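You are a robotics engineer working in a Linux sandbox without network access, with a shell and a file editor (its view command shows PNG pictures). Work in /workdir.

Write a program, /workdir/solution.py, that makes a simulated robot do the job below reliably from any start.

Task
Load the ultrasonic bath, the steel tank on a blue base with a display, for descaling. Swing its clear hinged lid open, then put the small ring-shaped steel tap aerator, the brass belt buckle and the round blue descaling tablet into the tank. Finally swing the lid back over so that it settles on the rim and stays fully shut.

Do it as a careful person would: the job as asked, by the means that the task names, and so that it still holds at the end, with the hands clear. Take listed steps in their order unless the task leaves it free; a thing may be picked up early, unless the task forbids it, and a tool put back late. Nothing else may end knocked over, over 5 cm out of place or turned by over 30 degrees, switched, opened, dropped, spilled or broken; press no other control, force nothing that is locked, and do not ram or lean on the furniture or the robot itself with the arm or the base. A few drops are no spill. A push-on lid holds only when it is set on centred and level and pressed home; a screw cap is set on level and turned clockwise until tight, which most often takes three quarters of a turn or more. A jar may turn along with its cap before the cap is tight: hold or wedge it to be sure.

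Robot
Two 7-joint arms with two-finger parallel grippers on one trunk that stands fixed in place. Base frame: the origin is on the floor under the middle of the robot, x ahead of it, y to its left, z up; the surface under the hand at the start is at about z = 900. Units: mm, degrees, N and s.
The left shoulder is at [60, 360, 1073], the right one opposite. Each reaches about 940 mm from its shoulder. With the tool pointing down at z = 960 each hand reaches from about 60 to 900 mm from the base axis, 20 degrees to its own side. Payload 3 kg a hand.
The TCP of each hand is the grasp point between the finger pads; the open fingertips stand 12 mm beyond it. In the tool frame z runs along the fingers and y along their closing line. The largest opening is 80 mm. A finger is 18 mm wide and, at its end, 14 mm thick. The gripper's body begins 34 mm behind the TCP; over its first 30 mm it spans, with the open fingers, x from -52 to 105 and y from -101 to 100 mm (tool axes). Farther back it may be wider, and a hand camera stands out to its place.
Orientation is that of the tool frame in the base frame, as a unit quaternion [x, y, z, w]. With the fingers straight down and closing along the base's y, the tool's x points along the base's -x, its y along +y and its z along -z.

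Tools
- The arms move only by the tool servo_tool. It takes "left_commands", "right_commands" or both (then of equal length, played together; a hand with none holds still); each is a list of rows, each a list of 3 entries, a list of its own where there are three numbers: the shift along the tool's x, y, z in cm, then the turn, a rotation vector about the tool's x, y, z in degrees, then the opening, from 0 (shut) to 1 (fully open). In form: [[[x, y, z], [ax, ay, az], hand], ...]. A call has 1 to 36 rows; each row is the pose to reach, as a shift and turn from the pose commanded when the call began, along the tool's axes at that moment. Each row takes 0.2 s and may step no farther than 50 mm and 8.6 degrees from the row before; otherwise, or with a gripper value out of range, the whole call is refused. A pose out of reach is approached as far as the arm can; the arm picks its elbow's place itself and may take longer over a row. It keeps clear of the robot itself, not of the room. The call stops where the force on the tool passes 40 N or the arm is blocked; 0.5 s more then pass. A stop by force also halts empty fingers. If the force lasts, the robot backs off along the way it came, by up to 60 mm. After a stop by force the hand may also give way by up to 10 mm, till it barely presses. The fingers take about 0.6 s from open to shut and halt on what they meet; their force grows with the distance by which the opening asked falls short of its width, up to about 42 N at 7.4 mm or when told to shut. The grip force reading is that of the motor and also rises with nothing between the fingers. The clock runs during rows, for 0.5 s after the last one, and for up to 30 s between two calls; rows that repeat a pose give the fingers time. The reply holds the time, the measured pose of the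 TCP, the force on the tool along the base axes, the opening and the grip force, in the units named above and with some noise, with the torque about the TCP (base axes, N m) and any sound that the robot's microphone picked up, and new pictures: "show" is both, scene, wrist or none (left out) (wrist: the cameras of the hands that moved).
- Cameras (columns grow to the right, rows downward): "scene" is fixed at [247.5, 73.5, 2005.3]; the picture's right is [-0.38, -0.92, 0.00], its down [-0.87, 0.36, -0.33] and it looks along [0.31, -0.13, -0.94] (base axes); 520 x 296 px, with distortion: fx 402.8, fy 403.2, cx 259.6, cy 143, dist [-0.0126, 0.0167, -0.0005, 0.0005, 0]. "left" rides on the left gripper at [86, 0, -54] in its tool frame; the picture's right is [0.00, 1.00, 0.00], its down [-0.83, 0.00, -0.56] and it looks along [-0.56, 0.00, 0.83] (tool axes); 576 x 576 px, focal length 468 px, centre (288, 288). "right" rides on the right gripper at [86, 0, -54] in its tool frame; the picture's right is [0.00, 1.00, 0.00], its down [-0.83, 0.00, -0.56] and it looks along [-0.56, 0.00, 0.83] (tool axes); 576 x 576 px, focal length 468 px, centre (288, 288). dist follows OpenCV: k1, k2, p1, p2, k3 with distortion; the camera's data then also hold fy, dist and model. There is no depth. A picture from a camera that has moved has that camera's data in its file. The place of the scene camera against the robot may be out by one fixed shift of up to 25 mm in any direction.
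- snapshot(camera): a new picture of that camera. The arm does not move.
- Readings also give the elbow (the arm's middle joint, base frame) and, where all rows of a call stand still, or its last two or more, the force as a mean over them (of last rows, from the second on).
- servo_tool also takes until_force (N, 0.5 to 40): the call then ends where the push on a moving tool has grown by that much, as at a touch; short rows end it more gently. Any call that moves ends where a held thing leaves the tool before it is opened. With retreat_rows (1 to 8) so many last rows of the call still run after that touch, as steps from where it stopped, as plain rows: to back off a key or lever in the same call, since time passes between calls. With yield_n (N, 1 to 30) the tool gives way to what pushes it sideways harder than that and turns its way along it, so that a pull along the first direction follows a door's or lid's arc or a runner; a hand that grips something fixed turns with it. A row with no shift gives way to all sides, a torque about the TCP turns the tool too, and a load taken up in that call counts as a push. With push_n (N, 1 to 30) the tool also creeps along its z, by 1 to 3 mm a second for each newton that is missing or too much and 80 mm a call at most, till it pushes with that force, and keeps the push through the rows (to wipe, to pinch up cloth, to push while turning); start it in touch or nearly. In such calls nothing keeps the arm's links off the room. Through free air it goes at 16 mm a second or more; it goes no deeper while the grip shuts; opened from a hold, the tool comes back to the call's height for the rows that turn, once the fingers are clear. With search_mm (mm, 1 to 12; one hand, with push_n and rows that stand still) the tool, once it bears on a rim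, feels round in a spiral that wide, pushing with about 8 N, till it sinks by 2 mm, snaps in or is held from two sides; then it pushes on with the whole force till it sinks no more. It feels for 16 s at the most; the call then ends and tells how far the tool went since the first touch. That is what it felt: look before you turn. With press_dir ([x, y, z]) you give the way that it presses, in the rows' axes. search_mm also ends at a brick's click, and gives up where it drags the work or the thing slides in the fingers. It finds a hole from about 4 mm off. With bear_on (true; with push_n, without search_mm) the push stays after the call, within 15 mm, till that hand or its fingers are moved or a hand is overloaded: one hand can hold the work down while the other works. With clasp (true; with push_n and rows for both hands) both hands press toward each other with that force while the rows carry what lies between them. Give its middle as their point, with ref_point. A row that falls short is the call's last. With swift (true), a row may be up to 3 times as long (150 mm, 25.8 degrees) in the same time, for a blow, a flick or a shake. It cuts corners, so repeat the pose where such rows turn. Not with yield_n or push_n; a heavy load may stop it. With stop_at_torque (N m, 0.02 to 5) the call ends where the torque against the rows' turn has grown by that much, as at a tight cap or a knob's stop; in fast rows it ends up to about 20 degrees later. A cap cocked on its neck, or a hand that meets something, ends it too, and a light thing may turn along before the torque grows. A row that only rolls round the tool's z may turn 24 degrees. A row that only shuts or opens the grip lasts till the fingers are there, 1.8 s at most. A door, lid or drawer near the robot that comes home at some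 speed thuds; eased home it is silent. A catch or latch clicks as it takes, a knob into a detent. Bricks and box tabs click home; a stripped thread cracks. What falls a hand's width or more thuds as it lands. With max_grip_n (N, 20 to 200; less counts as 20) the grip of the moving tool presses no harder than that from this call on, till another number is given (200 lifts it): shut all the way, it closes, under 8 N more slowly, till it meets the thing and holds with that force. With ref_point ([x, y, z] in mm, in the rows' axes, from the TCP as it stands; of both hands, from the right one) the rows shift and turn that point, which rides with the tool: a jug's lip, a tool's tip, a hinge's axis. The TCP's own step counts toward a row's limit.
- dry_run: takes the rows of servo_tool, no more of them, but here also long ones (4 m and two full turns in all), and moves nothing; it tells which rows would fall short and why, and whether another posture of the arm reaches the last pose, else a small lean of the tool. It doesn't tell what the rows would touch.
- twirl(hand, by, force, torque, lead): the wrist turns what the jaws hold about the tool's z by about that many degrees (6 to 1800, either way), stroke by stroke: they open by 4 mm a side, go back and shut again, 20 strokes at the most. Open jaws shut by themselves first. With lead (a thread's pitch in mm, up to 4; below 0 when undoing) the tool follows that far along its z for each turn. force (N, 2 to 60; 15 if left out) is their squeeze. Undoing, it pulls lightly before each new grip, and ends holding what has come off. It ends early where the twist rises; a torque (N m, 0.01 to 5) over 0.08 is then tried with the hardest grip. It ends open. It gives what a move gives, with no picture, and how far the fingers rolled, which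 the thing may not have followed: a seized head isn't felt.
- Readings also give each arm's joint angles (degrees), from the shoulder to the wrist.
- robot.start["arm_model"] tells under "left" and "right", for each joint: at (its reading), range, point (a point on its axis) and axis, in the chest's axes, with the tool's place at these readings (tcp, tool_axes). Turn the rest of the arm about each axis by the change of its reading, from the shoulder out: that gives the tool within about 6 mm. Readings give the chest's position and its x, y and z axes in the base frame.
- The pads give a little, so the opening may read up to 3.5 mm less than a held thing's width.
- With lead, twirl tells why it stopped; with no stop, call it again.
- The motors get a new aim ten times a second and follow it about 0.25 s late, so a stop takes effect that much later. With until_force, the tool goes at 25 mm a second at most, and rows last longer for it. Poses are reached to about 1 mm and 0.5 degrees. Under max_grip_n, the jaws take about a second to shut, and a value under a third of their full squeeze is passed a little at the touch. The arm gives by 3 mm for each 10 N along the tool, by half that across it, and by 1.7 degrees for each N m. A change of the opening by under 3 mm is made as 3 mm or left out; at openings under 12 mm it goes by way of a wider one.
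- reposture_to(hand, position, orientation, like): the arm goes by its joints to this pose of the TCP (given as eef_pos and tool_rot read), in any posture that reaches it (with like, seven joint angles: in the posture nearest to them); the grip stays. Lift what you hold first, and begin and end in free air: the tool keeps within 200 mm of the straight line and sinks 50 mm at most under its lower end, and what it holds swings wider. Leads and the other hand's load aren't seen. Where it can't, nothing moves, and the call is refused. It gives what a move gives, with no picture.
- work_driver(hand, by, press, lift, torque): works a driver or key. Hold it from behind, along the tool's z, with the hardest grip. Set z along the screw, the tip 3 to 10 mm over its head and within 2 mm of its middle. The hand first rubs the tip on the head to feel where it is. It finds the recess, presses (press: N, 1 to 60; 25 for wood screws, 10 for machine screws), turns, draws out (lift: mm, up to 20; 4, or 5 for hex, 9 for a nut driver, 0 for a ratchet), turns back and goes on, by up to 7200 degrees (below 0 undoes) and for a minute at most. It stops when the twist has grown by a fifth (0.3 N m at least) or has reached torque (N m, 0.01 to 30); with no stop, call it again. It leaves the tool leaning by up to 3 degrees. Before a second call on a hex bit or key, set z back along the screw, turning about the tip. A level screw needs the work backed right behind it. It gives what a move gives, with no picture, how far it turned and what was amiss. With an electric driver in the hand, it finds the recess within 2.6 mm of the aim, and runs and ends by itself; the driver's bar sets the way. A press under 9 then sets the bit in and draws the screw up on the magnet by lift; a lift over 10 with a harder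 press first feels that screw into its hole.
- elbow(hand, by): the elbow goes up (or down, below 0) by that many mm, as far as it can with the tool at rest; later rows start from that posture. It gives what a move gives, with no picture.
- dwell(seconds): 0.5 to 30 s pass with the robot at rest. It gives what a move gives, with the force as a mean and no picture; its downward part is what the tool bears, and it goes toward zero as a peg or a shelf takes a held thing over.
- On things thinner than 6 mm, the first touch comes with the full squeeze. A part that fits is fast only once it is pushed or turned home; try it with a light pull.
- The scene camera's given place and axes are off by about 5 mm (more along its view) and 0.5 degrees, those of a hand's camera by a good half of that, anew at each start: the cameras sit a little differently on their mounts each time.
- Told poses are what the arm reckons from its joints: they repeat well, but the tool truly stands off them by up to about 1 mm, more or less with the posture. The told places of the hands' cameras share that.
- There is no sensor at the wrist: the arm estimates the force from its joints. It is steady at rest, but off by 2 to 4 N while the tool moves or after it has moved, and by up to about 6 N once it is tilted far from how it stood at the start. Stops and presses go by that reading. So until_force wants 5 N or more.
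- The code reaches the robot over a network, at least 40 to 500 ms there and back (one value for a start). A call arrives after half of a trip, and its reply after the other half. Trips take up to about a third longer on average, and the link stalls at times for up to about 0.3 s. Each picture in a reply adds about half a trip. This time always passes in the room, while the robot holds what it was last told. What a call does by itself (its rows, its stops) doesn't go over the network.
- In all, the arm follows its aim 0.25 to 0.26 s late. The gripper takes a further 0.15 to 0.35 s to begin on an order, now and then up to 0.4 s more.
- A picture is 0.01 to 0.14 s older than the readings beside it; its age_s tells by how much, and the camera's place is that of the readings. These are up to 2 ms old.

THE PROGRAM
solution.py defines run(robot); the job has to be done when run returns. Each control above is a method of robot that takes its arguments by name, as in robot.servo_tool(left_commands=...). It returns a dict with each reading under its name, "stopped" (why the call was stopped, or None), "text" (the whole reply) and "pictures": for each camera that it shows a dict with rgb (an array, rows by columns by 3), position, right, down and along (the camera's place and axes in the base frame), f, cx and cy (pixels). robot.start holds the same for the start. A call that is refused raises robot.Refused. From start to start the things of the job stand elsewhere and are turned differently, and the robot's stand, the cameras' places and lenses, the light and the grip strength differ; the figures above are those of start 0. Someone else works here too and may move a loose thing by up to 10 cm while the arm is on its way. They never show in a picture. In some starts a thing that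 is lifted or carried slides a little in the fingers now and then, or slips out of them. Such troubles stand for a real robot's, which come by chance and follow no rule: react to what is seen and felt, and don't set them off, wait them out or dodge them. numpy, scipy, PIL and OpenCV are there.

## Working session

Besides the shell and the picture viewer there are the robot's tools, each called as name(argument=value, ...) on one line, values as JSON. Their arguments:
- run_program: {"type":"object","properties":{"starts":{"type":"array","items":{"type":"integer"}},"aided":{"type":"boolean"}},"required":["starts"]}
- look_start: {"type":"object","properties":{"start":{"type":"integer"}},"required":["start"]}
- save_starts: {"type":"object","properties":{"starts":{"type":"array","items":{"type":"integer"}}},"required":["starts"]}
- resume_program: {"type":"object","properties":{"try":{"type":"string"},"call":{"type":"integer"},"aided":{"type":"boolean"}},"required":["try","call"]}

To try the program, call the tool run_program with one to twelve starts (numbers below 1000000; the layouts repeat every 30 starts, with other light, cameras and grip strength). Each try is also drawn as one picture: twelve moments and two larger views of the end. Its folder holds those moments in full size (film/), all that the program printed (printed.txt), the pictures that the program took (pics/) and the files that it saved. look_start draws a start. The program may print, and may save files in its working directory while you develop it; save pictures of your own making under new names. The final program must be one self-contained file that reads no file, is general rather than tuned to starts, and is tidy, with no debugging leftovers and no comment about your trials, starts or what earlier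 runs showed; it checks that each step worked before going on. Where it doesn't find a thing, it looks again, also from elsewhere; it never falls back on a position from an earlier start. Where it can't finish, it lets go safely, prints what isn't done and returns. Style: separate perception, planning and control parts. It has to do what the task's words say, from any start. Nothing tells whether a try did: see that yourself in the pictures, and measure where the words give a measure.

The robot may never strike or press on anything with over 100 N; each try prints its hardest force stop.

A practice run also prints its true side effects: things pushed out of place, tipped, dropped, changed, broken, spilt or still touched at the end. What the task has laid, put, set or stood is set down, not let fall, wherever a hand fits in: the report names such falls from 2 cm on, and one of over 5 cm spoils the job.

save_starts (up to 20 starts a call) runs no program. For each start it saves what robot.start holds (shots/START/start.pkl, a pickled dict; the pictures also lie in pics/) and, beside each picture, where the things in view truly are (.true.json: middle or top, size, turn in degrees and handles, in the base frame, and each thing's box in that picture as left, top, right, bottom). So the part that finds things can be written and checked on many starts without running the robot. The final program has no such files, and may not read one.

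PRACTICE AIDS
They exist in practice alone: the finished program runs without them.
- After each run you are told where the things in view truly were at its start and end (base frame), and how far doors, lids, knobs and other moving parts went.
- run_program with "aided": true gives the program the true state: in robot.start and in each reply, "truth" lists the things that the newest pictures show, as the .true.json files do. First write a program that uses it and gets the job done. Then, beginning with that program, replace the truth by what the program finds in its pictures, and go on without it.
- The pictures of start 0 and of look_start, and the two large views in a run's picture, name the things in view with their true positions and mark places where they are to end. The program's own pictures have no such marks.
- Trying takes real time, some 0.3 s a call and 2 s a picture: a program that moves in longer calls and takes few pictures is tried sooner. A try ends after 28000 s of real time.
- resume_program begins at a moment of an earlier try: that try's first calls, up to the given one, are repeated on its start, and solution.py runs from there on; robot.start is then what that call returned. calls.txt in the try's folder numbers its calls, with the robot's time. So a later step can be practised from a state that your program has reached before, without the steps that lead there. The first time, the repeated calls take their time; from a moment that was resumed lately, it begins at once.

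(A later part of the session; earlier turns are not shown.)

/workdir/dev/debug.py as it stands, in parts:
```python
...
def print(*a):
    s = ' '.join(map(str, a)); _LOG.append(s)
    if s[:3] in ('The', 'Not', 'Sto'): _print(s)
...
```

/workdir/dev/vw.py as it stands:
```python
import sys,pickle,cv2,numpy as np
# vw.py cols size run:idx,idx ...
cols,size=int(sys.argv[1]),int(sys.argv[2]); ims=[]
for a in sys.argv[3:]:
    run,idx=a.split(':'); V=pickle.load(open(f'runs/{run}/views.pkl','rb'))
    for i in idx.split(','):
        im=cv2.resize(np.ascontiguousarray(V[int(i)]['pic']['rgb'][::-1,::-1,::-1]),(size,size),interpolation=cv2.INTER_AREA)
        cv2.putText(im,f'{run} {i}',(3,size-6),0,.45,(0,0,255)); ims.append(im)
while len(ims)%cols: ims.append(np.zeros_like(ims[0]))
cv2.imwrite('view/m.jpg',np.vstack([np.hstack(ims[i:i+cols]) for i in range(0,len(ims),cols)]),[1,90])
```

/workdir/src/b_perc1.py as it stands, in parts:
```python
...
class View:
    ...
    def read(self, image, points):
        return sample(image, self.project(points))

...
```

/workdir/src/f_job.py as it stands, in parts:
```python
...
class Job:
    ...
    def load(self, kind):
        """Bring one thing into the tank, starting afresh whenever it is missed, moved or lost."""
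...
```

```bash
cd /workdir && grep -v "^  dry\|^  view" runs/021_start77/log.txt | sed -E 's/ q\[[^]]*\] el[0-9]+//' | cut -c1-190 | sed -n 40,200p
```

```text
  t80 l carry<put_in_tank<load n17 [ 646.6   79.2 1077.9] [ 0.  0. 24.] F[-0.3, 0.7, -0.7] w23.2 ['left hand out of reach, approached as far as the arm can: row 2 (row 2: joint 1 at its end 
  t81 l set_fingers<grip<carry<put_in_tank<load n3 [ 646.5   79.4 1078.3] [ 0.  0. 23.] F[-0.2, 0.7, -0.4] w23.2 
  t82 l carry<put_back<load n26 [ 646.1   80.3 1083.7] [ 0.  0. 23.] F[0.1, -0.5, -0.9] w23.2 ['left hand out of reach, approached as far as the arm can: row 2 (row 2: joint 1 at its end (1 
  t83 l set_fingers<grip<carry<put_back<load n3 [ 646.1   80.2 1083.9] [ 0.  0. 23.] F[0.1, -0.9, -0.4] w23.2 
  t91 l carry<put_back<load n36 [ 545.5  141.1 1009.9] [-39.  -5.  14.] F[2.0, 0.4, -0.1] w23.2 
  t99 l carry<put_back<load n36 [444.  201.9 935.7] [-78.  -2.   2.] F[-0.3, -0.4, -0.6] w23.2 
  t102 l carry<put_back<load n12 [415.5 219.1 915.4] [-89.  -0.   0.] F[0.4, 0.0, 1.2] w23.2 ["stopped in row 12 (left hand): the force on the tool changed by as much as was asked; the comma
  t103 l set_fingers<grip<carry<put_back<load n3 [415.5 219.1 915.4] [-89.  -0.   0.] F[0.4, 0.0, 1.0] w23.2 
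  t105 l set_fingers<put_back<load n3 [415.5 219.1 915.4] [-89.  -0.   0.] F[0.4, -0.2, 0.8] w44.2 
  t107 l withdraw<load n8 [ 415.1  219.3 1078. ] [-89.  -0.   0.] F[1.8, 0.4, 0.0] w44.2 
  t111 l withdraw<load n16 [ 415.8  219.  1119.7] [0. 0. 0.] F[-0.5, 0.5, -2.2] w80.0 
  t112 l look_from<look_at<spot_near<searches n3 [ 337.8  220.9 1120.4] [ 0. -0. -0.] F[0.3, -0.1, -0.5] w80.0 
find_on_counter (0.1s): ('tap aerator', ['[416.  220.5 900. ] yaw0 0.92'], ([416.0, 220.0, 908.0], 38.0, 0))
  t114 l look_from<measure_height<locate<load n4 [ 337.   100.2 1120.4] [-0. -0. -0.] F[0.1, -1.3, 0.7] w80.0 
see_again (0.0s): ('[416.5 221.  900. ] yaw0 0.93', ([416.0, 220.0, 908.0], 38.0, 0))
triangulate (0.0s): ('[415.3 220.5 900. ] yaw0 0.92', ([416.0, 220.0, 908.0], 38.0, 0))
plan_grasps (1.0s): (285, [(array([-90.,  -0.,   0.]), 24.0), (array([90., -0.,  0.]), 24.0), (array([-75.,  -0.,   0.]), 24.0)])
plan_deposits (1.0s): (633, array([-25. ,  48. ,  79.5]))
  t120 l hover_over<pick<load n14 [ 415.6  220.6 1120.2] [-90.  -0.  -0.] F[-1.1, -0.7, 1.2] w43.9 
  t126 l hover_over<pick<load n6 [415.9 220.1 985.4] [-90.   0.   1.] F[1.7, 1.1, 0.0] w43.9 
see_again (0.0s): ('[415.3 219.  900. ] yaw0 0.88', ([416.0, 220.0, 908.0], 38.0, 0))
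  t130 l pick<load n4 [415.2 219.4 923.1] [-90.  -0.  -0.] F[0.4, 0.6, 0.1] w43.9 
  t131 l pick<load n5 [415.8 218.8 915.7] [-90.  -0.  -0.] F[0.9, 0.5, -0.6] w43.9 
  t133 l set_fingers<grip<pick<load n3 [415.8 218.8 915.9] [-90.  -0.  -0.] F[1.1, 0.6, 0.0] w23.2 
  t138 l carry<put_in_tank<load n22 [ 585.2   30.6 1136.2] [-0.  0. -0.] F[-1.2, 0.8, -1.0] w23.2 
find_bath (0.1s): (array([751.6,  29.3,  -0.2]), [827.0, 29.0, 1046.0])
  t140 l carry<put_in_tank<load n5 [ 636.6   78.  1077.4] [-0. -0. 24.] F[-0.5, 1.1, -0.6] w23.2 
  t141 l carry<put_in_tank<load n18 [ 644.2   79.7 1077.4] [ 0. -0. 24.] F[-0.4, 0.4, -0.5] w23.2 ['left hand out of reach, approached as far as the arm can: row 2 (row 2: joint 1 at its end
  t142 l set_fingers<grip<carry<put_in_tank<load n3 [ 644.1   79.5 1077.6] [ 0. -0. 24.] F[-0.3, 0.3, -0.5] w23.2 
  t143 l carry<put_back<load n26 [ 644.2   79.5 1082.7] [ 0. -0. 24.] F[0.3, 0.5, -0.6] w23.2 ['left hand out of reach, approached as far as the arm can: row 2 (row 2: joint 1 at its end (1 
  t144 l set_fingers<grip<carry<put_back<load n3 [ 644.3   79.7 1082.5] [ 0. -0. 24.] F[0.3, 0.6, -0.6] w23.2 
  t152 l carry<put_back<load n36 [ 544.1  141.4 1007.5] [-39.  -5.  14.] F[0.3, -0.1, 0.6] w23.2 
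  t160 l carry<put_back<load n36 [444.4 202.4 933.4] [-79.  -2.   3.] F[-1.5, 0.6, -1.0] w23.2 
  t163 l carry<put_back<load n11 [419.2 218.7 916.1] [-88.  -0.   0.] F[-1.5, 0.8, -0.9] w23.2 ["stopped in row 11 (left hand): the force on the tool changed by as much as was asked; the com
  t164 l set_fingers<grip<carry<put_back<load n3 [419.1 218.7 916.1] [-88.  -0.   0.] F[-1.7, 0.8, -0.7] w23.2 
  t166 l set_fingers<put_back<load n3 [419.1 218.7 916.1] [-88.  -0.   0.] F[-1.5, 0.8, -0.8] w44.2 
  t168 l withdraw<load n8 [ 418.4  218.7 1077.5] [-88.  -0.   0.] F[0.5, -0.1, 0.4] w44.2 
  t172 l withdraw<load n16 [ 419.5  218.2 1120.1] [-0.  0.  0.] F[-1.6, 0.2, 0.5] w80.0 
  t173 l look_from<look_at<spot_near<searches n3 [ 340.1  220.9 1120.1] [ 0. -0. -0.] F[1.5, -0.1, 0.1] w80.0 
find_on_counter (0.1s): ('tap aerator', ['[421.3 220.5 900. ] yaw0 0.92'], ([421.0, 220.0, 908.0], 40.0, 0))
  t175 l look_from<measure_height<locate<load n4 [ 339.5  100.4 1119.8] [ 0. -0. -0.] F[-0.4, 1.8, -0.2] w80.0 
see_again (0.0s): ('[421.8 221.  900. ] yaw0 0.94', ([421.0, 220.0, 908.0], 40.0, 0))
triangulate (0.0s): ('[420.6 220.5 900. ] yaw0 0.92', ([421.0, 220.0, 908.0], 40.0, 0))
plan_grasps (0.9s): (285, [(array([-90.,  -0.,   0.]), 24.0), (array([90., -0.,  0.]), 24.0), (array([-75.,  -0.,   0.]), 24.0)])
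plan_deposits (1.1s): (629, array([-25. ,  48. ,  79.5]))
  t181 l hover_over<pick<load n14 [ 421.   220.7 1119.7] [-90.   0.   0.] F[1.0, -0.2, 0.2] w43.9 
  t187 l hover_over<pick<load n6 [420.2 221.  985.4] [-90.   0.  -0.] F[0.9, 1.0, 0.2] w43.9 
see_again (0.0s): ('[421.1 219.5 900. ] yaw0 0.88', ([421.0, 220.0, 908.0], 40.0, 0))
  t191 l pick<load n4 [421.5 219.3 923.4] [-90.  -0.  -0.] F[0.8, -0.3, -0.3] w43.9 
  t192 l pick<load n5 [420.8 219.3 915.2] [-90.   0.  -0.] F[-0.9, 2.3, -0.2] w43.9 
  t194 l set_fingers<grip<pick<load n3 [420.9 219.3 915.2] [-90.   0.  -0.] F[-0.8, 2.3, -0.3] w23.2 
  t199 l carry<put_in_tank<load n22 [ 585.7   29.5 1135.3] [-0.  0.  0.] F[2.6, 1.5, 0.2] w23.2 
find_bath (0.1s): (array([750.6,  29.6,  -0.2]), [827.0, 29.0, 1046.0])
  t201 l carry<put_in_tank<load n5 [ 635.3   66.3 1077.7] [-0.  0. 18.] F[0.3, -0.8, -0.8] w23.2 
  t202 l carry<put_in_tank<load n17 [ 657.2   66.5 1077.8] [-0.  0. 18.] F[-0.5, -0.4, 0.9] w23.2 ['left hand out of reach, approached as far as the arm can: row 3 (row 3: joint 1 at its end
  t203 l set_fingers<grip<carry<put_in_tank<load n3 [ 657.    66.2 1077.7] [-0.  0. 18.] F[-0.4, -0.4, 0.9] w23.2 
  t204 l carry<put_back<load n25 [ 657.4   67.3 1082.4] [ 0.  0. 18.] F[-1.5, -1.0, -0.8] w23.2 ['left hand out of reach, approached as far as the arm can: row 2 (row 2: joint 1 at its end (
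  t206 l set_fingers<grip<carry<put_back<load n3 [ 657.4   67.3 1081.9] [ 0.  0. 18.] F[-0.9, -0.8, -1.9] w23.2 
  t213 l carry<put_back<load n36 [ 557.5  132.4 1011. ] [-38.  -4.  10.] F[0.1, 0.4, -1.6] w23.2 
  t221 l carry<put_back<load n36 [458.2 196.5 938.5] [-76.  -2.   3.] F[0.5, -0.1, 0.9] w23.2 
  t225 l carry<put_back<load n14 [421.8 219.8 915. ] [-90.  -0.  -0.] F[-0.8, 0.0, 0.9] w23.2 ["stopped in row 14 (left hand): the force on the tool changed by as much as was asked; the comm
  t226 l set_fingers<grip<carry<put_back<load n3 [421.9 219.7 915. ] [-90.  -0.  -0.] F[-0.8, -0.2, 0.5] w23.2 
  t228 l set_fingers<put_back<load n3 [421.9 219.7 915. ] [-90.  -0.  -0.] F[-0.8, -0.2, 0.5] w44.2 
  t230 l withdraw<load n8 [ 420.7  220.  1077.8] [-90.  -0.  -0.] F[0.8, 1.8, 0.2] w44.2 
  t234 l withdraw<load n16 [ 422.8  219.6 1120. ] [ 0. -0. -0.] F[0.8, 0.6, -0.2] w80.0 
  t235 l look_from<look_at<spot_near<searches n3 [ 345.5  221.3 1119.6] [ 0.  0. -0.] F[-0.5, -0.2, 1.3] w80.0 
find_on_counter (0.1s): ('tap aerator', ['[422.1 220.5 900. ] yaw0 0.91'], ([422.0, 220.0, 908.0], 40.0, 0))
  t236 l look_from<measure_height<locate<load n4 [ 345.9  100.7 1120.1] [ 0. -0.  0.] F[-0.8, 1.9, -0.4] w80.0 
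see_again (0.0s): ('[422.6 221.  900. ] yaw0 0.94', ([422.0, 220.0, 908.0], 40.0, 0))
triangulate (0.0s): ('[421.5 220.4 900. ] yaw0 0.91', ([422.0, 220.0, 908.0], 40.0, 0))
plan_grasps (1.0s): (285, [(array([-90.,  -0.,   0.]), 24.0), (array([90., -0.,  0.]), 24.0), (array([-75.,  -0.,   0.]), 24.0)])
plan_deposits (1.1s): (633, array([-25. ,  48. ,  79.5]))
  t243 l hover_over<pick<load n14 [ 421.   220.6 1119.8] [-90.   0.   0.] F[0.4, 0.3, 1.0] w43.9 
  t249 l hover_over<pick<load n6 [421.8 220.7 985.1] [-90.  -0.   0.] F[1.9, -0.2, 0.1] w43.9 
see_again (0.0s): ('[422.  219.4 900. ] yaw0 0.88', ([422.0, 220.0, 908.0], 40.0, 0))
  t252 l pick<load n4 [422.2 219.7 924. ] [-90.   0.   0.] F[0.2, -1.2, -0.4] w43.9 
  t254 l pick<load n6 [421.7 219.6 915.3] [-90.  -0.   0.] F[-0.6, 0.2, 2.4] w43.9 
  t256 l set_fingers<grip<pick<load n3 [421.7 219.6 915.3] [-90.  -0.   0.] F[-0.6, 0.2, 2.3] w23.4 
  t261 l carry<put_in_tank<load n22 [ 586.9   30.5 1134.8] [ 0. -0.  0.] F[-0.2, 1.0, -0.2] w23.4 
find_bath (0.1s): (array([750.9,  29.1,  -0.2]), [827.0, 29.0, 1046.0])
  t263 l carry<put_in_tank<load n5 [ 636.1   65.7 1077.5] [-0.  0. 18.] F[0.6, 0.3, -1.3] w23.2 
  t264 l carry<put_in_tank<load n17 [ 659.2   67.6 1077.5] [ 0.  0. 18.] F[0.7, 0.7, -0.9] w23.2 ['left hand out of reach, approached as far as the arm can: row 3 (row 3: joint 1 at its end 
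  t265 l set_fingers<grip<carry<put_in_tank<load n3 [ 659.1   67.3 1077.8] [ 0.  0. 18.] F[0.6, 0.6, -0.8] w23.2 
  t266 l carry<put_back<load n25 [ 659.4   68.  1081.7] [ 0. -0. 18.] F[-0.8, 0.8, -1.0] w23.2 ['left hand out of reach, approached as far as the arm can: row 2 (row 2: joint 1 at its end (1
  t267 l set_fingers<grip<carry<put_back<load n3 [ 659.5   68.1 1081.8] [ 0.  0. 18.] F[-0.7, 0.9, -1.0] w23.2 
  t275 l carry<put_back<load n36 [ 559.5  132.5 1010.9] [-38.  -4.  11.] F[1.0, 1.0, -0.3] w23.2 
  t283 l carry<put_back<load n36 [458.6 197.  938.9] [-76.  -2.   2.] F[-0.4, -0.7, -0.8] w23.2 
  t286 l carry<put_back<load n14 [425.6 217.4 915.1] [-89.  -0.   0.] F[-0.8, -1.0, 2.8] w23.2 ["stopped in row 13 (left hand): the force on the tool changed by as much as was asked; the com
  t288 l set_fingers<grip<carry<put_back<load n3 [425.7 217.4 915.1] [-89.  -0.   0.] F[-0.4, -0.7, 2.3] w23.2 
  t289 l set_fingers<put_back<load n3 [425.7 217.4 915.1] [-89.  -0.   0.] F[-0.4, -0.8, 2.4] w44.2 
  t291 l withdraw<load n8 [ 425.4  217.5 1078.4] [-89.  -0.   0.] F[1.1, 1.0, 0.0] w44.2 
  t295 l withdraw<load n16 [ 426.6  218.1 1119.7] [ 0. -0.  0.] F[1.1, -0.2, -0.3] w80.0 
  t297 l look_from<look_at<spot_near<searches n4 [ 346.6  219.9 1120.5] [ 0. -0.  0.] F[0.0, -1.8, -0.3] w80.0 
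find_on_counter (0.1s): ('tap aerator', ['[427.  218.4 900. ] yaw0 0.91'], ([426.0, 218.0, 908.0], 40.0, 0))
  t298 l look_from<measure_height<locate<load n4 [ 346.2  100.  1120.7] [-0. -0.  0.] F[0.4, -0.6, -0.6] w80.0 
see_again (0.0s): ('[427.  218.4 900. ] yaw0 0.94', ([426.0, 218.0, 908.0], 40.0, 0))
triangulate (0.0s): ('[427.  218.4 900. ] yaw0 0.91', ([426.0, 218.0, 908.0], 40.0, 0))
plan_grasps (1.0s): (285, [(array([-90.,  -0.,   0.]), 24.0), (array([90., -0.,  0.]), 24.0), (array([75., -0.,  0.]), 24.0)])
plan_deposits (1.2s): (631, array([-25. ,  48. ,  79.5]))
  t304 l hover_over<pick<load n14 [ 426.6  218.4 1119.6] [-90.   0.   0.] F[0.0, -0.2, 1.4] w43.9 
  t311 l hover_over<pick<load n6 [426.5 219.3 985.1] [-90.  -0.   0.] F[-0.3, -1.0, -0.6] w43.9 
see_again (0.0s): ('[426.  217.4 900. ] yaw0 0.87', ([426.0, 218.0, 908.0], 40.0, 0))
  t314 l pick<load n4 [426.1 216.9 923.1] [-90.  -0.  -0.] F[-0.8, -0.7, 0.9] w43.9 
  t316 l pick<load n5 [425.7 218.  915.8] [-90.   0.   0.] F[0.6, -0.3, -0.2] w43.9 
  t318 l set_fingers<grip<pick<load n3 [425.7 217.9 915.8] [-90.   0.   0.] F[-0.9, 0.5, 0.1] w23.2 
  t323 l carry<put_in_tank<load n22 [ 586.9   29.5 1134.4] [-0. -0.  0.] F[-0.9, 0.7, 0.3] w23.2 
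find_bath (0.1s): (array([750.8,  29. ,  -0.2]), [827.0, 29.0, 1046.0])
  t325 l carry<put_in_tank<load n5 [ 635.8   78.4 1078.3] [-0.  0. 21.] F[-0.2, -0.2, -0.1] w23.2 
  t326 l carry<put_in_tank<load n16 [ 658.    77.4 1078.1] [-0.  0. 21.] F[2.5, 1.7, 0.6] w23.2 ['left hand out of reach, approached as far as the arm can: row 3 (row 3: joint 1 at its end (
  t327 l set_fingers<grip<carry<put_in_tank<load n3 [ 657.9   77.5 1078.1] [-0. -0. 21.] F[2.4, 1.7, 0.6] w23.2 
  t328 l carry<put_back<load n25 [ 657.6   79.  1081.9] [-0. -0. 21.] F[-0.3, -0.2, -1.2] w23.2 ['left hand out of reach, approached as far as the arm can: row 2 (row 2: joint 1 at its end (
  t329 l set_fingers<grip<carry<put_back<load n3 [ 657.6   78.8 1081.9] [-0. -0. 21.] F[-0.4, -0.2, -1.3] w23.2 
  t337 l carry<put_back<load n36 [ 556.8  140.2 1007.9] [-39.  -4.  12.] F[1.1, 2.6, 0.2] w23.2 
  t345 l carry<put_back<load n36 [455.8 201.  933.6] [-79.  -2.   2.] F[0.7, 0.7, -1.0] w23.2 
  t348 l carry<put_back<load n11 [431.6 215.3 916.1] [-88.  -0.  -0.] F[-0.2, 0.6, 0.4] w23.2 ["stopped in row 10 (left hand): the force on the tool changed by as much as was asked; the comm
  t349 l set_fingers<grip<carry<put_back<load n3 [431.6 215.3 916.1] [-89.  -0.  -0.] F[-0.1, 0.9, 0.2] w23.2 
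  t350 l set_fingers<put_back<load n3 [431.6 215.3 916.1] [-89.  -0.  -0.] F[-0.1, 0.8, 0.2] w44.2 
  t352 l withdraw<load n8 [ 431.   215.  1078.5] [-89.  -0.  -0.] F[0.6, 1.3, -0.3] w44.2 
  t356 l withdraw<load n16 [ 431.4  215.4 1119.3] [ 0.  0. -0.] F[-0.6, -0.2, 1.7] w80.0 
  t358 l look_from<look_at<spot_near<searches n3 [ 352.3  219.5 1120.3] [-0. -0.  0.] F[0.7, 0.7, 0.1] w80.0 
find_on_counter (0.1s): ('tap aerator', ['[433.  215.4 900. ] yaw0 0.91'], ([432.0, 215.0, 908.0], 41.0, 0))
  t359 l look_from<measure_height<locate<load n4 [ 352.6   99.1 1120. ] [-0. -0.  0.] F[-0.1, 0.4, 0.0] w80.0 
see_again (0.0s): ('[432.5 215.9 900. ] yaw0 0.94', ([432.0, 215.0, 908.0], 41.0, 0))
triangulate (0.0s): ('[432.3 215.4 900. ] yaw0 0.91', ([432.0, 215.0, 908.0], 41.0, 0))
plan_grasps (1.1s): (285, [(array([90., -0.,  0.]), 24.0), (array([-90.,  -0.,   0.]), 24.0), (array([-75.,  -0.,   0.]), 24.0)])
plan_deposits (1.2s): (631, array([-25. ,  48. ,  79.5]))
  t366 l hover_over<pick<load n14 [ 431.8  215.6 1120.1] [90. -0.  0.] F[0.4, 0.4, 1.2] w43.9 
  t372 l hover_over<pick<load n6 [432.7 216.  985. ] [90. -0.  0.] F[-1.1, -0.5, 0.0] w43.9 
see_again (0.0s): ('[431.3 215.9 900. ] yaw0 0.89', ([432.0, 215.0, 908.0], 41.0, 0))
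  t376 l pick<load n4 [431.7 216.1 923.2] [90. -0.  0.] F[-0.5, 1.3, 0.9] w43.9 
  t377 l pick<load n5 [430.9 215.7 916.1] [90. -0.  0.] F[-0.3, 0.1, 1.1] w43.9 
  t379 l set_fingers<grip<pick<load n3 [431.  215.7 916.1] [90. -0.  0.] F[-0.7, -0.4, 0.7] w23.4 
  t384 l carry<put_in_tank<load n22 [ 585.4   29.5 1134.4] [-0. -0.  0.] F[1.4, 1.6, -0.3] w23.4 
find_bath (0.1s): (array([750.9,  29.5,  -0.2]), [827.0, 29.0, 1046.0])
  t386 l carry<put_in_tank<load n5 [ 636.4   77.3 1078.4] [-0.  6. 24.] F[1.2, -0.4, 0.7] w23.4 
  t390 l carry<put_in_tank<load n18 [ 744.3   77.9 1004.2] [-0.  6. 24.] F[2.3, -1.3, 0.1] w23.4 
  t393 l carry<put_in_tank<load n10 [744.6  77.4 979.8] [-0.  6. 24.] F[0.9, 0.9, 0.8] w23.4 
  t394 l set_fingers<put_in_tank<load n3 [744.7  77.5 979.9] [-0.  6. 24.] F[0.6, 1.7, 0.7] w33.4 
  t397 l put_in_tank<load n11 [ 743.6   77.5 1078.5] [-0.  6. 24.] F[-0.9, 0.2, -0.1] w33.4 
  t398 l withdraw<load n2 [ 743.6   77.4 1078.3] [-0.  6. 24.] F[-0.8, 0.2, -0.1] w33.4 
  t400 l withdraw<load n7 [ 681.4   77.2 1120.6] [0. 0. 0.] F[-0.3, 0.4, 2.0] w79.5 
  t404 l look_from<seen_in_tank<load n14 [ 700.9   42.5 1134.2] [-85.   0.  -0.] F[0.1, 1.1, 0.8] w79.5 
  t405 l withdraw<seen_in_tank<load n2 [ 700.8   42.4 1134.4] [-85.   0.  -0.] F[0.1, 1.1, 0.8] w79.5 
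  t408 l withdraw<seen_in_tank<load n15 [ 681.3   42.1 1119.7] [ 0. -0. -0.] F[-0.4, -0.8, 1.6] w79.5 
find_in_tank (0.4s): [('tap', '[747.4  86.5 954. ] yaw0 0.84', ([747.0, 88.0, 962.0], -54.0, 0))]
find_on_counter (2.2s): ('belt buckle', ['[ 633. -393.  900.] yaw102 0.51'], ([575.0, 177.0, 904.0], 81.0, 0))
find_on_counter (2.0s): ('belt buckle', ['[576.5 177.5 900. ] yaw80 0.84'], ([575.0, 177.0, 904.0], 81.0, 0))
find_on_counter (2.0s): ('belt buckle', ['[576.5 178.  900. ] yaw80 0.79'], ([575.0, 177.0, 904.0], 81.0, 0))
  t417 l look_from<look_at<spot_near<searches n7 [ 500.8  178.7 1121.2] [-0.  0.  0.] F[-0.2, -1.2, 0.6] w79.5 
find_on_counter (0.5s): ('belt buckle', ['[577. 178. 900.] yaw81 0.86'], ([575.0, 177.0, 904.0], 81.0, 0))
plan_grasps (0.5s): (106, [(array([-9., -0.,  0.]), 48.0), (array([ -9., -10.,  -0.]), 48.0), (array([-9., 10.,  0.]), 48.0)])
plan_deposits (1.4s): (239, array([-16., -42.,  82.]))
  t421 l hover_over<pick<load n3 [ 578.   177.2 1119.6] [-9. -0.  0.] F[-0.5, -0.5, 0.5] w67.5 
  t428 l hover_over<pick<load n6 [577.1 177.7 984.8] [-9.  0. -0.] F[-0.1, -0.3, 2.1] w67.5 
see_again (0.1s): ('[577.  177.5 900. ] yaw81 0.86', ([575.0, 177.0, 904.0], 81.0, 0))
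  t431 l pick<load n4 [576.5 177.4 919.7] [-9.  0. -0.] F[-1.5, -2.0, 1.2] w67.5 
  t433 l pick<load n8 [576.9 177.2 912.3] [-9. -0.  0.] F[-1.2, -0.8, -0.3] w67.5 ["stopped in row 8 (left hand): the force on the tool changed by as much as was asked; the commanded pose no
  t436 l set_fingers<grip<pick<load n3 [576.9 177.1 912.3] [-9. -0.  0.] F[-1.7, -0.5, -0.3] w44.4 
  t439 l carry<put_in_tank<load n14 [ 586.    30.  1134.6] [-0. -0.  0.] F[-1.3, -1.0, -0.5] w44.4 
find_bath (0.1s): (array([750.9,  29.1,  -0.5]), [827.0, 29.0, 1046.0])
  t441 l carry<put_in_tank<load n5 [ 635.6  -11.4 1078.1] [ -0.  -0. -21.] F[-0.9, 1.3, 0.2] w44.4 
```

```bash
cd /workdir && grep "^  t\|dry" runs/021_start77/log.txt | sed -E 's/ F\[[^]]*\]//' | cut -c1-330 | sed -n 1,48p; python - <<'E'
import pickle,numpy as np
s=pickle.load(open('shots/0/start.pkl','rb'))
for j in s['arm_model']['left']['joints'] if isinstance(s['arm_model']['left'],dict) and 'joints' in s['arm_model']['left'] else [s['arm_model']['left']]: print(j)
E
```

```text
  t2 l park<take<look_round<locate_bath n9 [ 389.8  400.1 1249.7] [ 0. -0. -0.] w80.0 q[  8 -40 -10 129  -6  91   0] el1366 
  t4 r look_from<look_round<locate_bath n3 [ 430.2 -200.1 1330.6] [ -0. -12.  -0.] w80.0 q[ 11 -16   8  95   6 112  20] el1399 
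  t7 r park<take<locate_bath n7 [ 389.8 -399.7 1247.7] [0. 0. 0.] w80.0 q[  4 -40  -8 129  -4  91  -2] el1367 
  t10 l look_from<bath_views<locate_bath n12 [ 586.9   29.2 1133.6] [-0. -0.  0.] w80.0 q[20 12 13 95 -3 74 34] el1367 
  t15 l face_tab<swing_lid n11 [ 578.7   30.7 1081.1] [ 0. 65. -0.] w80.0 q[120  48 -85 138  20 -10  38] el1278 
  t17 l move_tab<swing_lid n5 [ 632.9   28.7 1056. ] [-0. 65.  0.] w80.0 q[105  48 -76 130  18 -13  39] el1268 
  t20 l move_tab<swing_lid n8 [ 660.1   29.6 1043.3] [ 0. 65. -0.] w80.0 q[ 98  49 -71 125  16 -14  39] el1261 
  t22 l set_fingers<grip<move_tab<swing_lid n3 [ 660.3   29.9 1043.4] [ 0. 65.  0.] w59.8 q[ 98  49 -71 125  16 -14  39] el1260 
  t29 l move_tab<swing_lid n34 [ 855.4   29.8 1209.4] [ 0. 50.  0.] w59.8 q[ 53  47 -48  61  18  35  20] el1248 
  t32 l set_fingers<move_tab<swing_lid n3 [ 855.4   29.8 1209.3] [ 0. 50.  0.] w80.0 q[ 53  47 -48  61  18  35  20] el1248 
  t34 l face_tab<swing_lid n5 [ 785.8   28.5 1266.5] [-0. 51. -0.] w80.0 q[ 68  34 -56  78  10  34  23] el1311 
  t37 l swing_lid n9 [ 584.9   29.3 1134.1] [-0.  0. -0.] w80.0 q[ 78  16 -53  95  14  75  23] el1362 
  t40 l park<take<look_round<survey n12 [ 390.3  400.5 1252.3] [-0.  0.  0.] w80.0 q[ 59 -57 -36 126 -31 104  29] el1300 
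  t42 r look_from<look_round<survey n7 [ 430.2 -199.1 1330. ] [ -0. -12.  -0.] w80.0 q[ 10 -16   9  95   6 112  20] el1399 
  t44 r park<take<look_round<survey n7 [ 390.1 -400.4 1249.2] [0. 0. 0.] w80.0 q[  3 -40  -7 129  -4  91  -2] el1368 
  t46 l look_from<look_round<survey n8 [ 430.4  169.2 1330.3] [ -0. -12.  -0.] w80.0 q[ 76 -20 -40  94  -5 111  37] el1392 
  t48 l look_from<look_round<survey n5 [ 461.    30.8 1329.1] [ 0.  3. -0.] w80.0 q[ 77  -6 -34  86  -5  96  43] el1394 
  t53 l look_from<look_at<spot_near<searches n9 [ 338.3  221.5 1120.5] [-0.  0.  0.] w80.0 q[ 66 -54 -30 150 -25  80  51] el1315 
  dry True [412.5 220.5 915.5] [-90.  -0.   0.]
  dry True [725.6  77.4 979.5] [-0. -0. 24.]
  t59 l hover_over<pick<load n14 [ 413.1  220.4 1120.2] [-90.  -0.  -0.] w43.9 q[ 91 -58 -51 139 -42  88 -30] el1282 
  t65 l hover_over<pick<load n6 [412.6 220.7 985. ] [-90.  -0.   0.] w43.9 q[ 90 -56 -67 152 -54  70 -27] el1277 
  t69 l pick<load n4 [412.1 219.4 922.9] [-90.  -0.   0.] w43.9 q[ 95 -53 -78 154 -62  62 -24] el1278 
  t70 l pick<load n5 [412.4 219.6 916.3] [-90.   0.  -0.] w43.9 q[ 96 -52 -80 154 -63  61 -25] el1278 
  t72 l set_fingers<grip<pick<load n3 [412.4 219.6 915.3] [-90.   0.  -0.] w23.2 q[ 96 -52 -80 154 -63  60 -24] el1278 
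  t77 l carry<put_in_tank<load n22 [ 585.5   28.5 1134.5] [ 0. -0.  0.] w23.2 q[ 156  -23 -113   94  -22   78   46] el1350 
  t79 l carry<put_in_tank<load n5 [ 635.5   78.  1077.8] [-0. -0. 24.] w23.2 q[ 164  -50 -103   80  -62  107   56] el1261 
  t80 l carry<put_in_tank<load n17 [ 646.6   79.2 1077.9] [ 0.  0. 24.] w23.2 q[164 -60 -93  76 -72 114  57] el1228 ['left hand out of reach, approached as far as the arm can: row 2 (row 2: joint 1 at its end (1 is at the shoulder); short by 10.0 mm and 0.0 degrees)']
  t81 l set_fingers<grip<carry<put_in_tank<load n3 [ 646.5   79.4 1078.3] [ 0.  0. 23.] w23.2 q[164 -60 -93  76 -72 114  57] el1228 
  t82 l carry<put_back<load n26 [ 646.1   80.3 1083.7] [ 0.  0. 23.] w23.2 q[164 -59 -93  76 -72 115  57] el1230 ['left hand out of reach, approached as far as the arm can: row 2 (row 2: joint 1 at its end (1 is at the shoulder); short by 15.0 mm and 0.0 degrees)']
  t83 l set_fingers<grip<carry<put_back<load n3 [ 646.1   80.2 1083.9] [ 0.  0. 23.] w23.2 q[164 -59 -93  76 -72 115  57] el1230 
  t91 l carry<put_back<load n36 [ 545.5  141.1 1009.9] [-39.  -5.  14.] w23.2 q[132 -70 -79 119 -76 101  33] el1197 
  t99 l carry<put_back<load n36 [444.  201.9 935.7] [-78.  -2.   2.] w23.2 q[109 -81 -80 146 -79  90  -3] el1137 
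  t102 l carry<put_back<load n12 [415.5 219.1 915.4] [-89.  -0.   0.] w23.2 q[101 -80 -82 152 -79  85 -16] el1137 ["stopped in row 12 (left hand): the force on the tool changed by as much as was asked; the commanded pose now lies on the row's line, as far along as the tool got"]
  t103 l set_fingers<grip<carry<put_back<load n3 [415.5 219.1 915.4] [-89.  -0.   0.] w23.2 q[101 -80 -82 152 -79  85 -16] el1137 
  t105 l set_fingers<put_back<load n3 [415.5 219.1 915.4] [-89.  -0.   0.] w44.2 q[101 -80 -82 152 -79  85 -16] el1137 
  t107 l withdraw<load n8 [ 415.1  219.3 1078. ] [-89.  -0.   0.] w44.2 q[104 -77 -58 141 -58  98 -18] el1184 
  t111 l withdraw<load n16 [ 415.8  219.  1119.7] [0. 0. 0.] w80.0 q[ 91 -58 -52 139 -42  88  60] el1282 
  t112 l look_from<look_at<spot_near<searches n3 [ 337.8  220.9 1120.4] [ 0. -0. -0.] w80.0 q[ 86 -66 -42 148 -38  91  65] el1256 
  t114 l look_from<measure_height<locate<load n4 [ 337.   100.2 1120.4] [-0. -0. -0.] w80.0 q[101 -49 -46 140 -33  80  73] el1325 
  dry True [415.3 220.5 915.5] [-90.  -0.   0.]
  dry True [734.6  77.1 979.5] [-0. -0. 24.]
  t120 l hover_over<pick<load n14 [ 415.6  220.6 1120.2] [-90.  -0.  -0.] w43.9 q[105 -75 -54 136 -53 102 -20] el1202 
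  t126 l hover_over<pick<load n6 [415.9 220.1 985.4] [-90.   0.   1.] w43.9 q[101 -79 -71 149 -68  90 -18] el1160 
  t130 l pick<load n4 [415.2 219.4 923.1] [-90.  -0.  -0.] w43.9 q[101 -79 -81 151 -76  85 -17] el1146 
  t131 l pick<load n5 [415.8 218.8 915.7] [-90.  -0.  -0.] w43.9 q[102 -80 -82 151 -78  85 -17] el1140 
  t133 l set_fingers<grip<pick<load n3 [415.8 218.8 915.9] [-90.  -0.  -0.] w23.2 q[102 -80 -82 151 -78  85 -17] el1140 
  t138 l carry<put_in_tank<load n22 [ 585.2   30.6 1136.2] [-0.  0. -0.] w23.2 q[148 -42 -93  93 -42  86  57] el1307 
{'at': [5.48, -17.47, 10.08, 83.06, 3.26, 114.15, 16.44], 'range': [[-164.0, 164.0], [-99.0, 99.0], [-164.0, 164.0], [6.0, 174.0], [-164.0, 164.0], [-33.0, 179.0], [-209.0, 119.0]], 'point': [[60.0, 360.0, 0.0], [60.0, 360.0, 0.0], [-34.4, 369.1, 301.4], [41.3, 347.3, 325.8], [343.8, 253.0, 557.9], [343.8, 253.0, 557.9], [428.2, 228.2, 450.9]], 'axis': [[0.0, 0.0, -1.0], [0.0955, 0.9954, 0.0], [0.2988, -0.0287, -0.9539], [0.2602, 0.9641, 0.0525], [-0.8753, 0.2585, -0.4087], [0.283, 0.9591, 0.0006], [0.0004, -0.0007, 1.0]], 'slides': [False, False, False, False, False, False, False], 'tcp': [428.2, 228.3, 350.9], 'tool_axes': [[-1.0, -0.0001, 0.0004], [-0.0001, 1.0, 0.0007], [-0.0004, 0.0007, -1.0]]}
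```

```bash
cd /workdir && python - <<'E'
import glob,re,numpy as np
for d in sorted(glob.glob('runs/0[12]*_start*')):
    try: L=open(d+'/log.txt').read().split('\n')
    except: continue
    if d[5:8] not in('014','019','021'): continue
    out=[]
    for h in 'lr':
        Q=np.array([[int(x) for x in re.search(r' q\[([^]]*)\]',l).group(1).split()] for l in L if re.match(r'  t\d+ '+h,l)])
        out.append(f"{h} min{Q.min(0)} max{Q.max(0)}")
    print(d[5:],*out)
E
```

```text
014_start38 l min[-13 -40  -5  70 -73  21 -76] max[ 14  39  44 143  17 112  92] r min[ 18 -43 -20  95 -13  33 -41] max[ 50   7  18 164  12 112  44]
014_start39 l min[ -8 -47 -13  76 -72  24 -74] max[ 32  32  32 149  19 112 115] r min[  -8  -48 -106   65  -28   33 -115] max[ 91  41   9 154  34 116  38]
014_start41 l min[-14 -40  -7  79 -74  20 -81] max[ 13  34  40 138   9 111  90] r min[ -2 -51  -8  38 -30  33 -41] max[ 33  52  33 162  10 112  52]
014_start42 l min[  0 -40  -9  93  -6  43  -3] max[ 17  18  20 129   7 111 117] r min[-33 -49   0  39 -77  26 -48] max[ 17  56  62 158  32 112  89]
014_start43 l min[-18 -40  -5  79 -74  20 -81] max[ 11  34  44 140  18 112  90] r min[-24 -62  -8  50 -35  42 -35] max[ 18  55  54 174  36 116  54]
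019_start60 l min[-139  -58   -8   64  -25  -22  -98] max[ 15   6 142 143  60 112  75] r min[  0 -47  -8  43 -23  33 -43] max[ 32  53  25 159   8 111  45]
019_start61 l min[-133  -53   -5   65  -54  -22  -75] max[ 10  58 148 149  57 111  76] r min[ 12 -47 -18  41 -16  34 -45] max[ 36  52  15 158  10 111  43]
019_start62 l min[-132  -50  -11   52 -118  -21  -97] max[ 18  68 142 146  60 113 118] r min[ 13 -41 -13  96  -8  92   3] max[ 20 -16   1 128   5 111  22]
019_start63 l min[-133  -52   -8   63 -120  -21  -79] max[ 15  70 142 143  60 113 118] r min[ -4 -40  -9  42 -26  40 -42] max[ 29  53  29 129   6 111  92]
019_start64 l min[-124  -56 -152   81  -42  -22  -69] max[145  57 144 151  28 111  98] r min[-12 -54 -15  48 -27  34 -38] max[ 24  52  42 170  24 116  50]
019_start65 l min[  7 -41 -10  45 -17  43 -52] max[ 35  54  21 129  13 111 115] r min[  9 -55 -86  46 -28 -11 -62] max[109  57  10 142  31 111  76]
019_start66 l min[-123  -54   -4   72  -32  -14  -68] max[ 11  60 143 144  55 112  85] r min[ 10 -41 -12  66  -9  34 -48] max[ 30  41  20 149  10 111  40]
019_start70 l min[ 11 -42 -15  59 -19  34 -60] max[ 38  41  14 155   7 111  42] r min[-122  -84   11   66  -31  -14  -72] max[ 14  58 144 160  78 112  81]
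019_start71 l min[-124  -60   -6   82 -128  -23  -70] max[ 12  77 144 145  33 122 118] r min[-12 -52  -6  41 -37  33 -39] max[ 29  52  42 162  15 112  54]
019_start72 l min[  4 -41 -10  42 -30  43 -50] max[ 32  50  24 130   7 111  45] r min[ 17 -62 -91  40 -35 -12 -64] max[121  54  11 158  41 112 112]
019_start74 l min[ 10 -60 -91  49 -33 -16 -66] max[120  52  11 139  44 111 101] r min[  0 -40  -7  46 -17  36 -48] max[ 27  49  25 142  10 112  86]
019_start79 l min[-133  -51   -6   64 -122  -20  -74] max[ 12  69 142 144  30 114 118] r min[  0 -41 -11  43 -23  33 -42] max[ 31  54  25 153  11 112  46]
021_start64 l min[-124  -55 -151   82  -32  -22  -92] max[136  59 143 152  35 112  94] r min[ -6 -51  -8  49 -22  34 -40] max[ 25  51  36 162  15 112  49]
021_start67 l min[  6 -62 -86  48 -34 -14 -68] max[120  55  15 138  52 112  60] r min[  6 -47 -10  47 -14  33 -49] max[ 28  48  21 159   5 111  40]
021_start68 l min[-125  -53   -8   70 -111  -15  -76] max[ 22  71 145 145  17 114 117] r min[ 10 -44 -12  65 -10  33 -47] max[ 42  41  24 164  17 112  42]
021_start69 l min[-123  -53   -4   69 -118  -14  -82] max[ 12  74 144 148  26 118 119] r min[  4 -41 -11  67 -13  34 -46] max[ 26  42  26 153  10 112  42]
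021_start73 l min[-126  -59 -152   79  -69  -22  -80] max[135  58 144 152  21 113 119] r min[-23 -56 -15  49 -35  41 -36] max[ 25  56  53 174  35 111  53]
021_start75 l min[  2 -61 -90  50 -34 -14 -66] max[122  53  19 139  48 111  59] r min[  0 -40  -5  48 -17  34 -48] max[ 26  49  25 153   7 112  41]
021_start76 l min[-134  -52   -6   63 -122  -21  -46] max[ 11  70 146 143  16 114 119] r min[  2 -40  -8  43 -22  36 -44] max[ 33  52  23 141   6 112  45]
021_start77 l min[   8  -83 -113   53  -80  -14  -60] max[164  50  13 156  28 118 119] r min[ -5 -47  -8  42 -21  33 -47] max[ 25  47  30 159  13 112  42]
```

```bash
cd /workdir && for f in $(grep -l "left the tool" runs/0*/log.txt); do case $f in *020_*|*017_*) continue;; esac; echo "== $f"; grep -B12 "left the tool" $f | grep "grip<pick\|carry" | sed -E 's/ q\[[^]]*\] el[0-9]+//' | cut -c1-175; done; python dev/vw.py 3 480 021_start64:14,15,16
```

```text
== runs/009_start14/log.txt
  t124 l set_fingers<grip<pick<load n3 [578.4  63.  914.2] [ 3. 10.  1.] F[-1.4, 1.2, 0.3] w44.6 
  t127 l carry<put_in_tank<load n13 [ 578.    63.7 1119.7] [ 0.  0. -0.] F[-0.8, 1.2, 0.6] w44.6 
  t128 l carry<put_in_tank<load n3 [ 606.6   31.1 1139.7] [-0. -0. -0.] F[-1.0, 1.4, -1.0] w44.6 
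  t133 l carry<put_in_tank<load n9 [ 735.8  -12.4 1086.3] [ -0.   0. -21.] F[-1.2, 0.8, 0.1] w44.2 
  t137 l carry<put_in_tank<load n4 [735.5 -12.5 991.3] [ -0.   0. -21.] F[-0.6, 1.1, 1.3] w44.2 
  t139 l carry<put_in_tank<load n6 [735.1 -12.9 982.6] [ -0.   0. -21.] F[-0.6, 1.1, 1.6] w26.7 ['stopped in row 4 (left hand): the held thing left the tool; the commanded pos
== runs/011_start35/log.txt
== runs/015_start38/log.txt
== runs/018_start48/log.txt
  t298 r set_fingers<grip<pick<load n3 [510.1 -47.6 931.9] [-0. -0. -0.] F[2.0, 0.2, 0.4] w36.4 
  t300 r carry<put_in_tank<load n11 [ 509.6  -48.1 1053.9] [ 0. -0.  0.] F[0.4, 1.9, -1.6] w0.0 ['stopped in row 5 (right hand): the held thing left the tool; the commanded po
== runs/019_start64/log.txt
  t124 l set_fingers<grip<pick<load n3 [598.2 265.4 912.3] [-89.  -0.   0.] F[0.0, -1.2, 0.6] w59.6 
  t128 l carry<put_in_tank<load n22 [ 551.5  131.1 1130.6] [-24.   0.   0.] F[0.3, -2.0, 1.8] w0.0 ['heard: thud', 'stopped in row 18 (left hand): the held thing left the tool
== runs/019_start71/log.txt
  t120 r set_fingers<grip<pick<load n3 [ 451.8 -109.7  912.3] [ 9.  0. -0.] F[0.4, 0.2, 1.2] w44.6 
  t123 r carry<put_in_tank<load n16 [ 502.     5.8 1129.4] [ 4.  0. -0.] F[-2.0, 0.0, 0.4] w7.6 ['heard: thud', 'stopped in row 13 (right hand): the held thing left the tool; 
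== runs/019_start74/log.txt
  t238 r set_fingers<grip<pick<load n3 [ 526.8 -157.   915.3] [-61.  -0.  -0.] F[-0.8, -0.8, -0.3] w36.5 
  t240 r carry<put_in_tank<load n18 [ 526.5 -157.  1019.3] [-60.  -0.  -0.] F[-0.1, -1.0, -0.9] w20.8 ['stopped in row 4 (right hand): the held thing left the tool; the comman
== runs/021_start64/log.txt
  t148 l set_fingers<grip<pick<load n3 [598.6 265.  912.6] [-89.  -0.  -0.] F[1.1, -1.2, 0.6] w59.6 
  t154 l carry<put_in_tank<load n22 [ 534.1   81.4 1134.9] [-0.  0. -0.] F[0.2, -1.2, 0.8] w59.6 
  t156 l carry<put_in_tank<load n5 [ 585.8   50.7 1076.9] [  0.  -0. -14.] F[-1.8, -1.8, -1.1] w59.6 
  t160 l carry<put_in_tank<load n17 [ 684.4   50.3 1008.5] [ -0.   0. -15.] F[-0.9, 0.2, 0.6] w33.2 ['stopped in row 17 (left hand): the held thing left the tool; the commande
== runs/021_start73/log.txt
  t134 l set_fingers<grip<pick<load n3 [551.2 235.1 912.3] [-55.   0.  -0.] F[-0.9, -0.2, 0.1] w47.9 
  t136 l carry<put_in_tank<load n17 [ 550.7  234.6 1029.9] [-55.  -0.  -0.] F[0.2, -0.1, -1.7] w19.7 ['stopped in row 5 (left hand): the held thing left the tool; the commande
```

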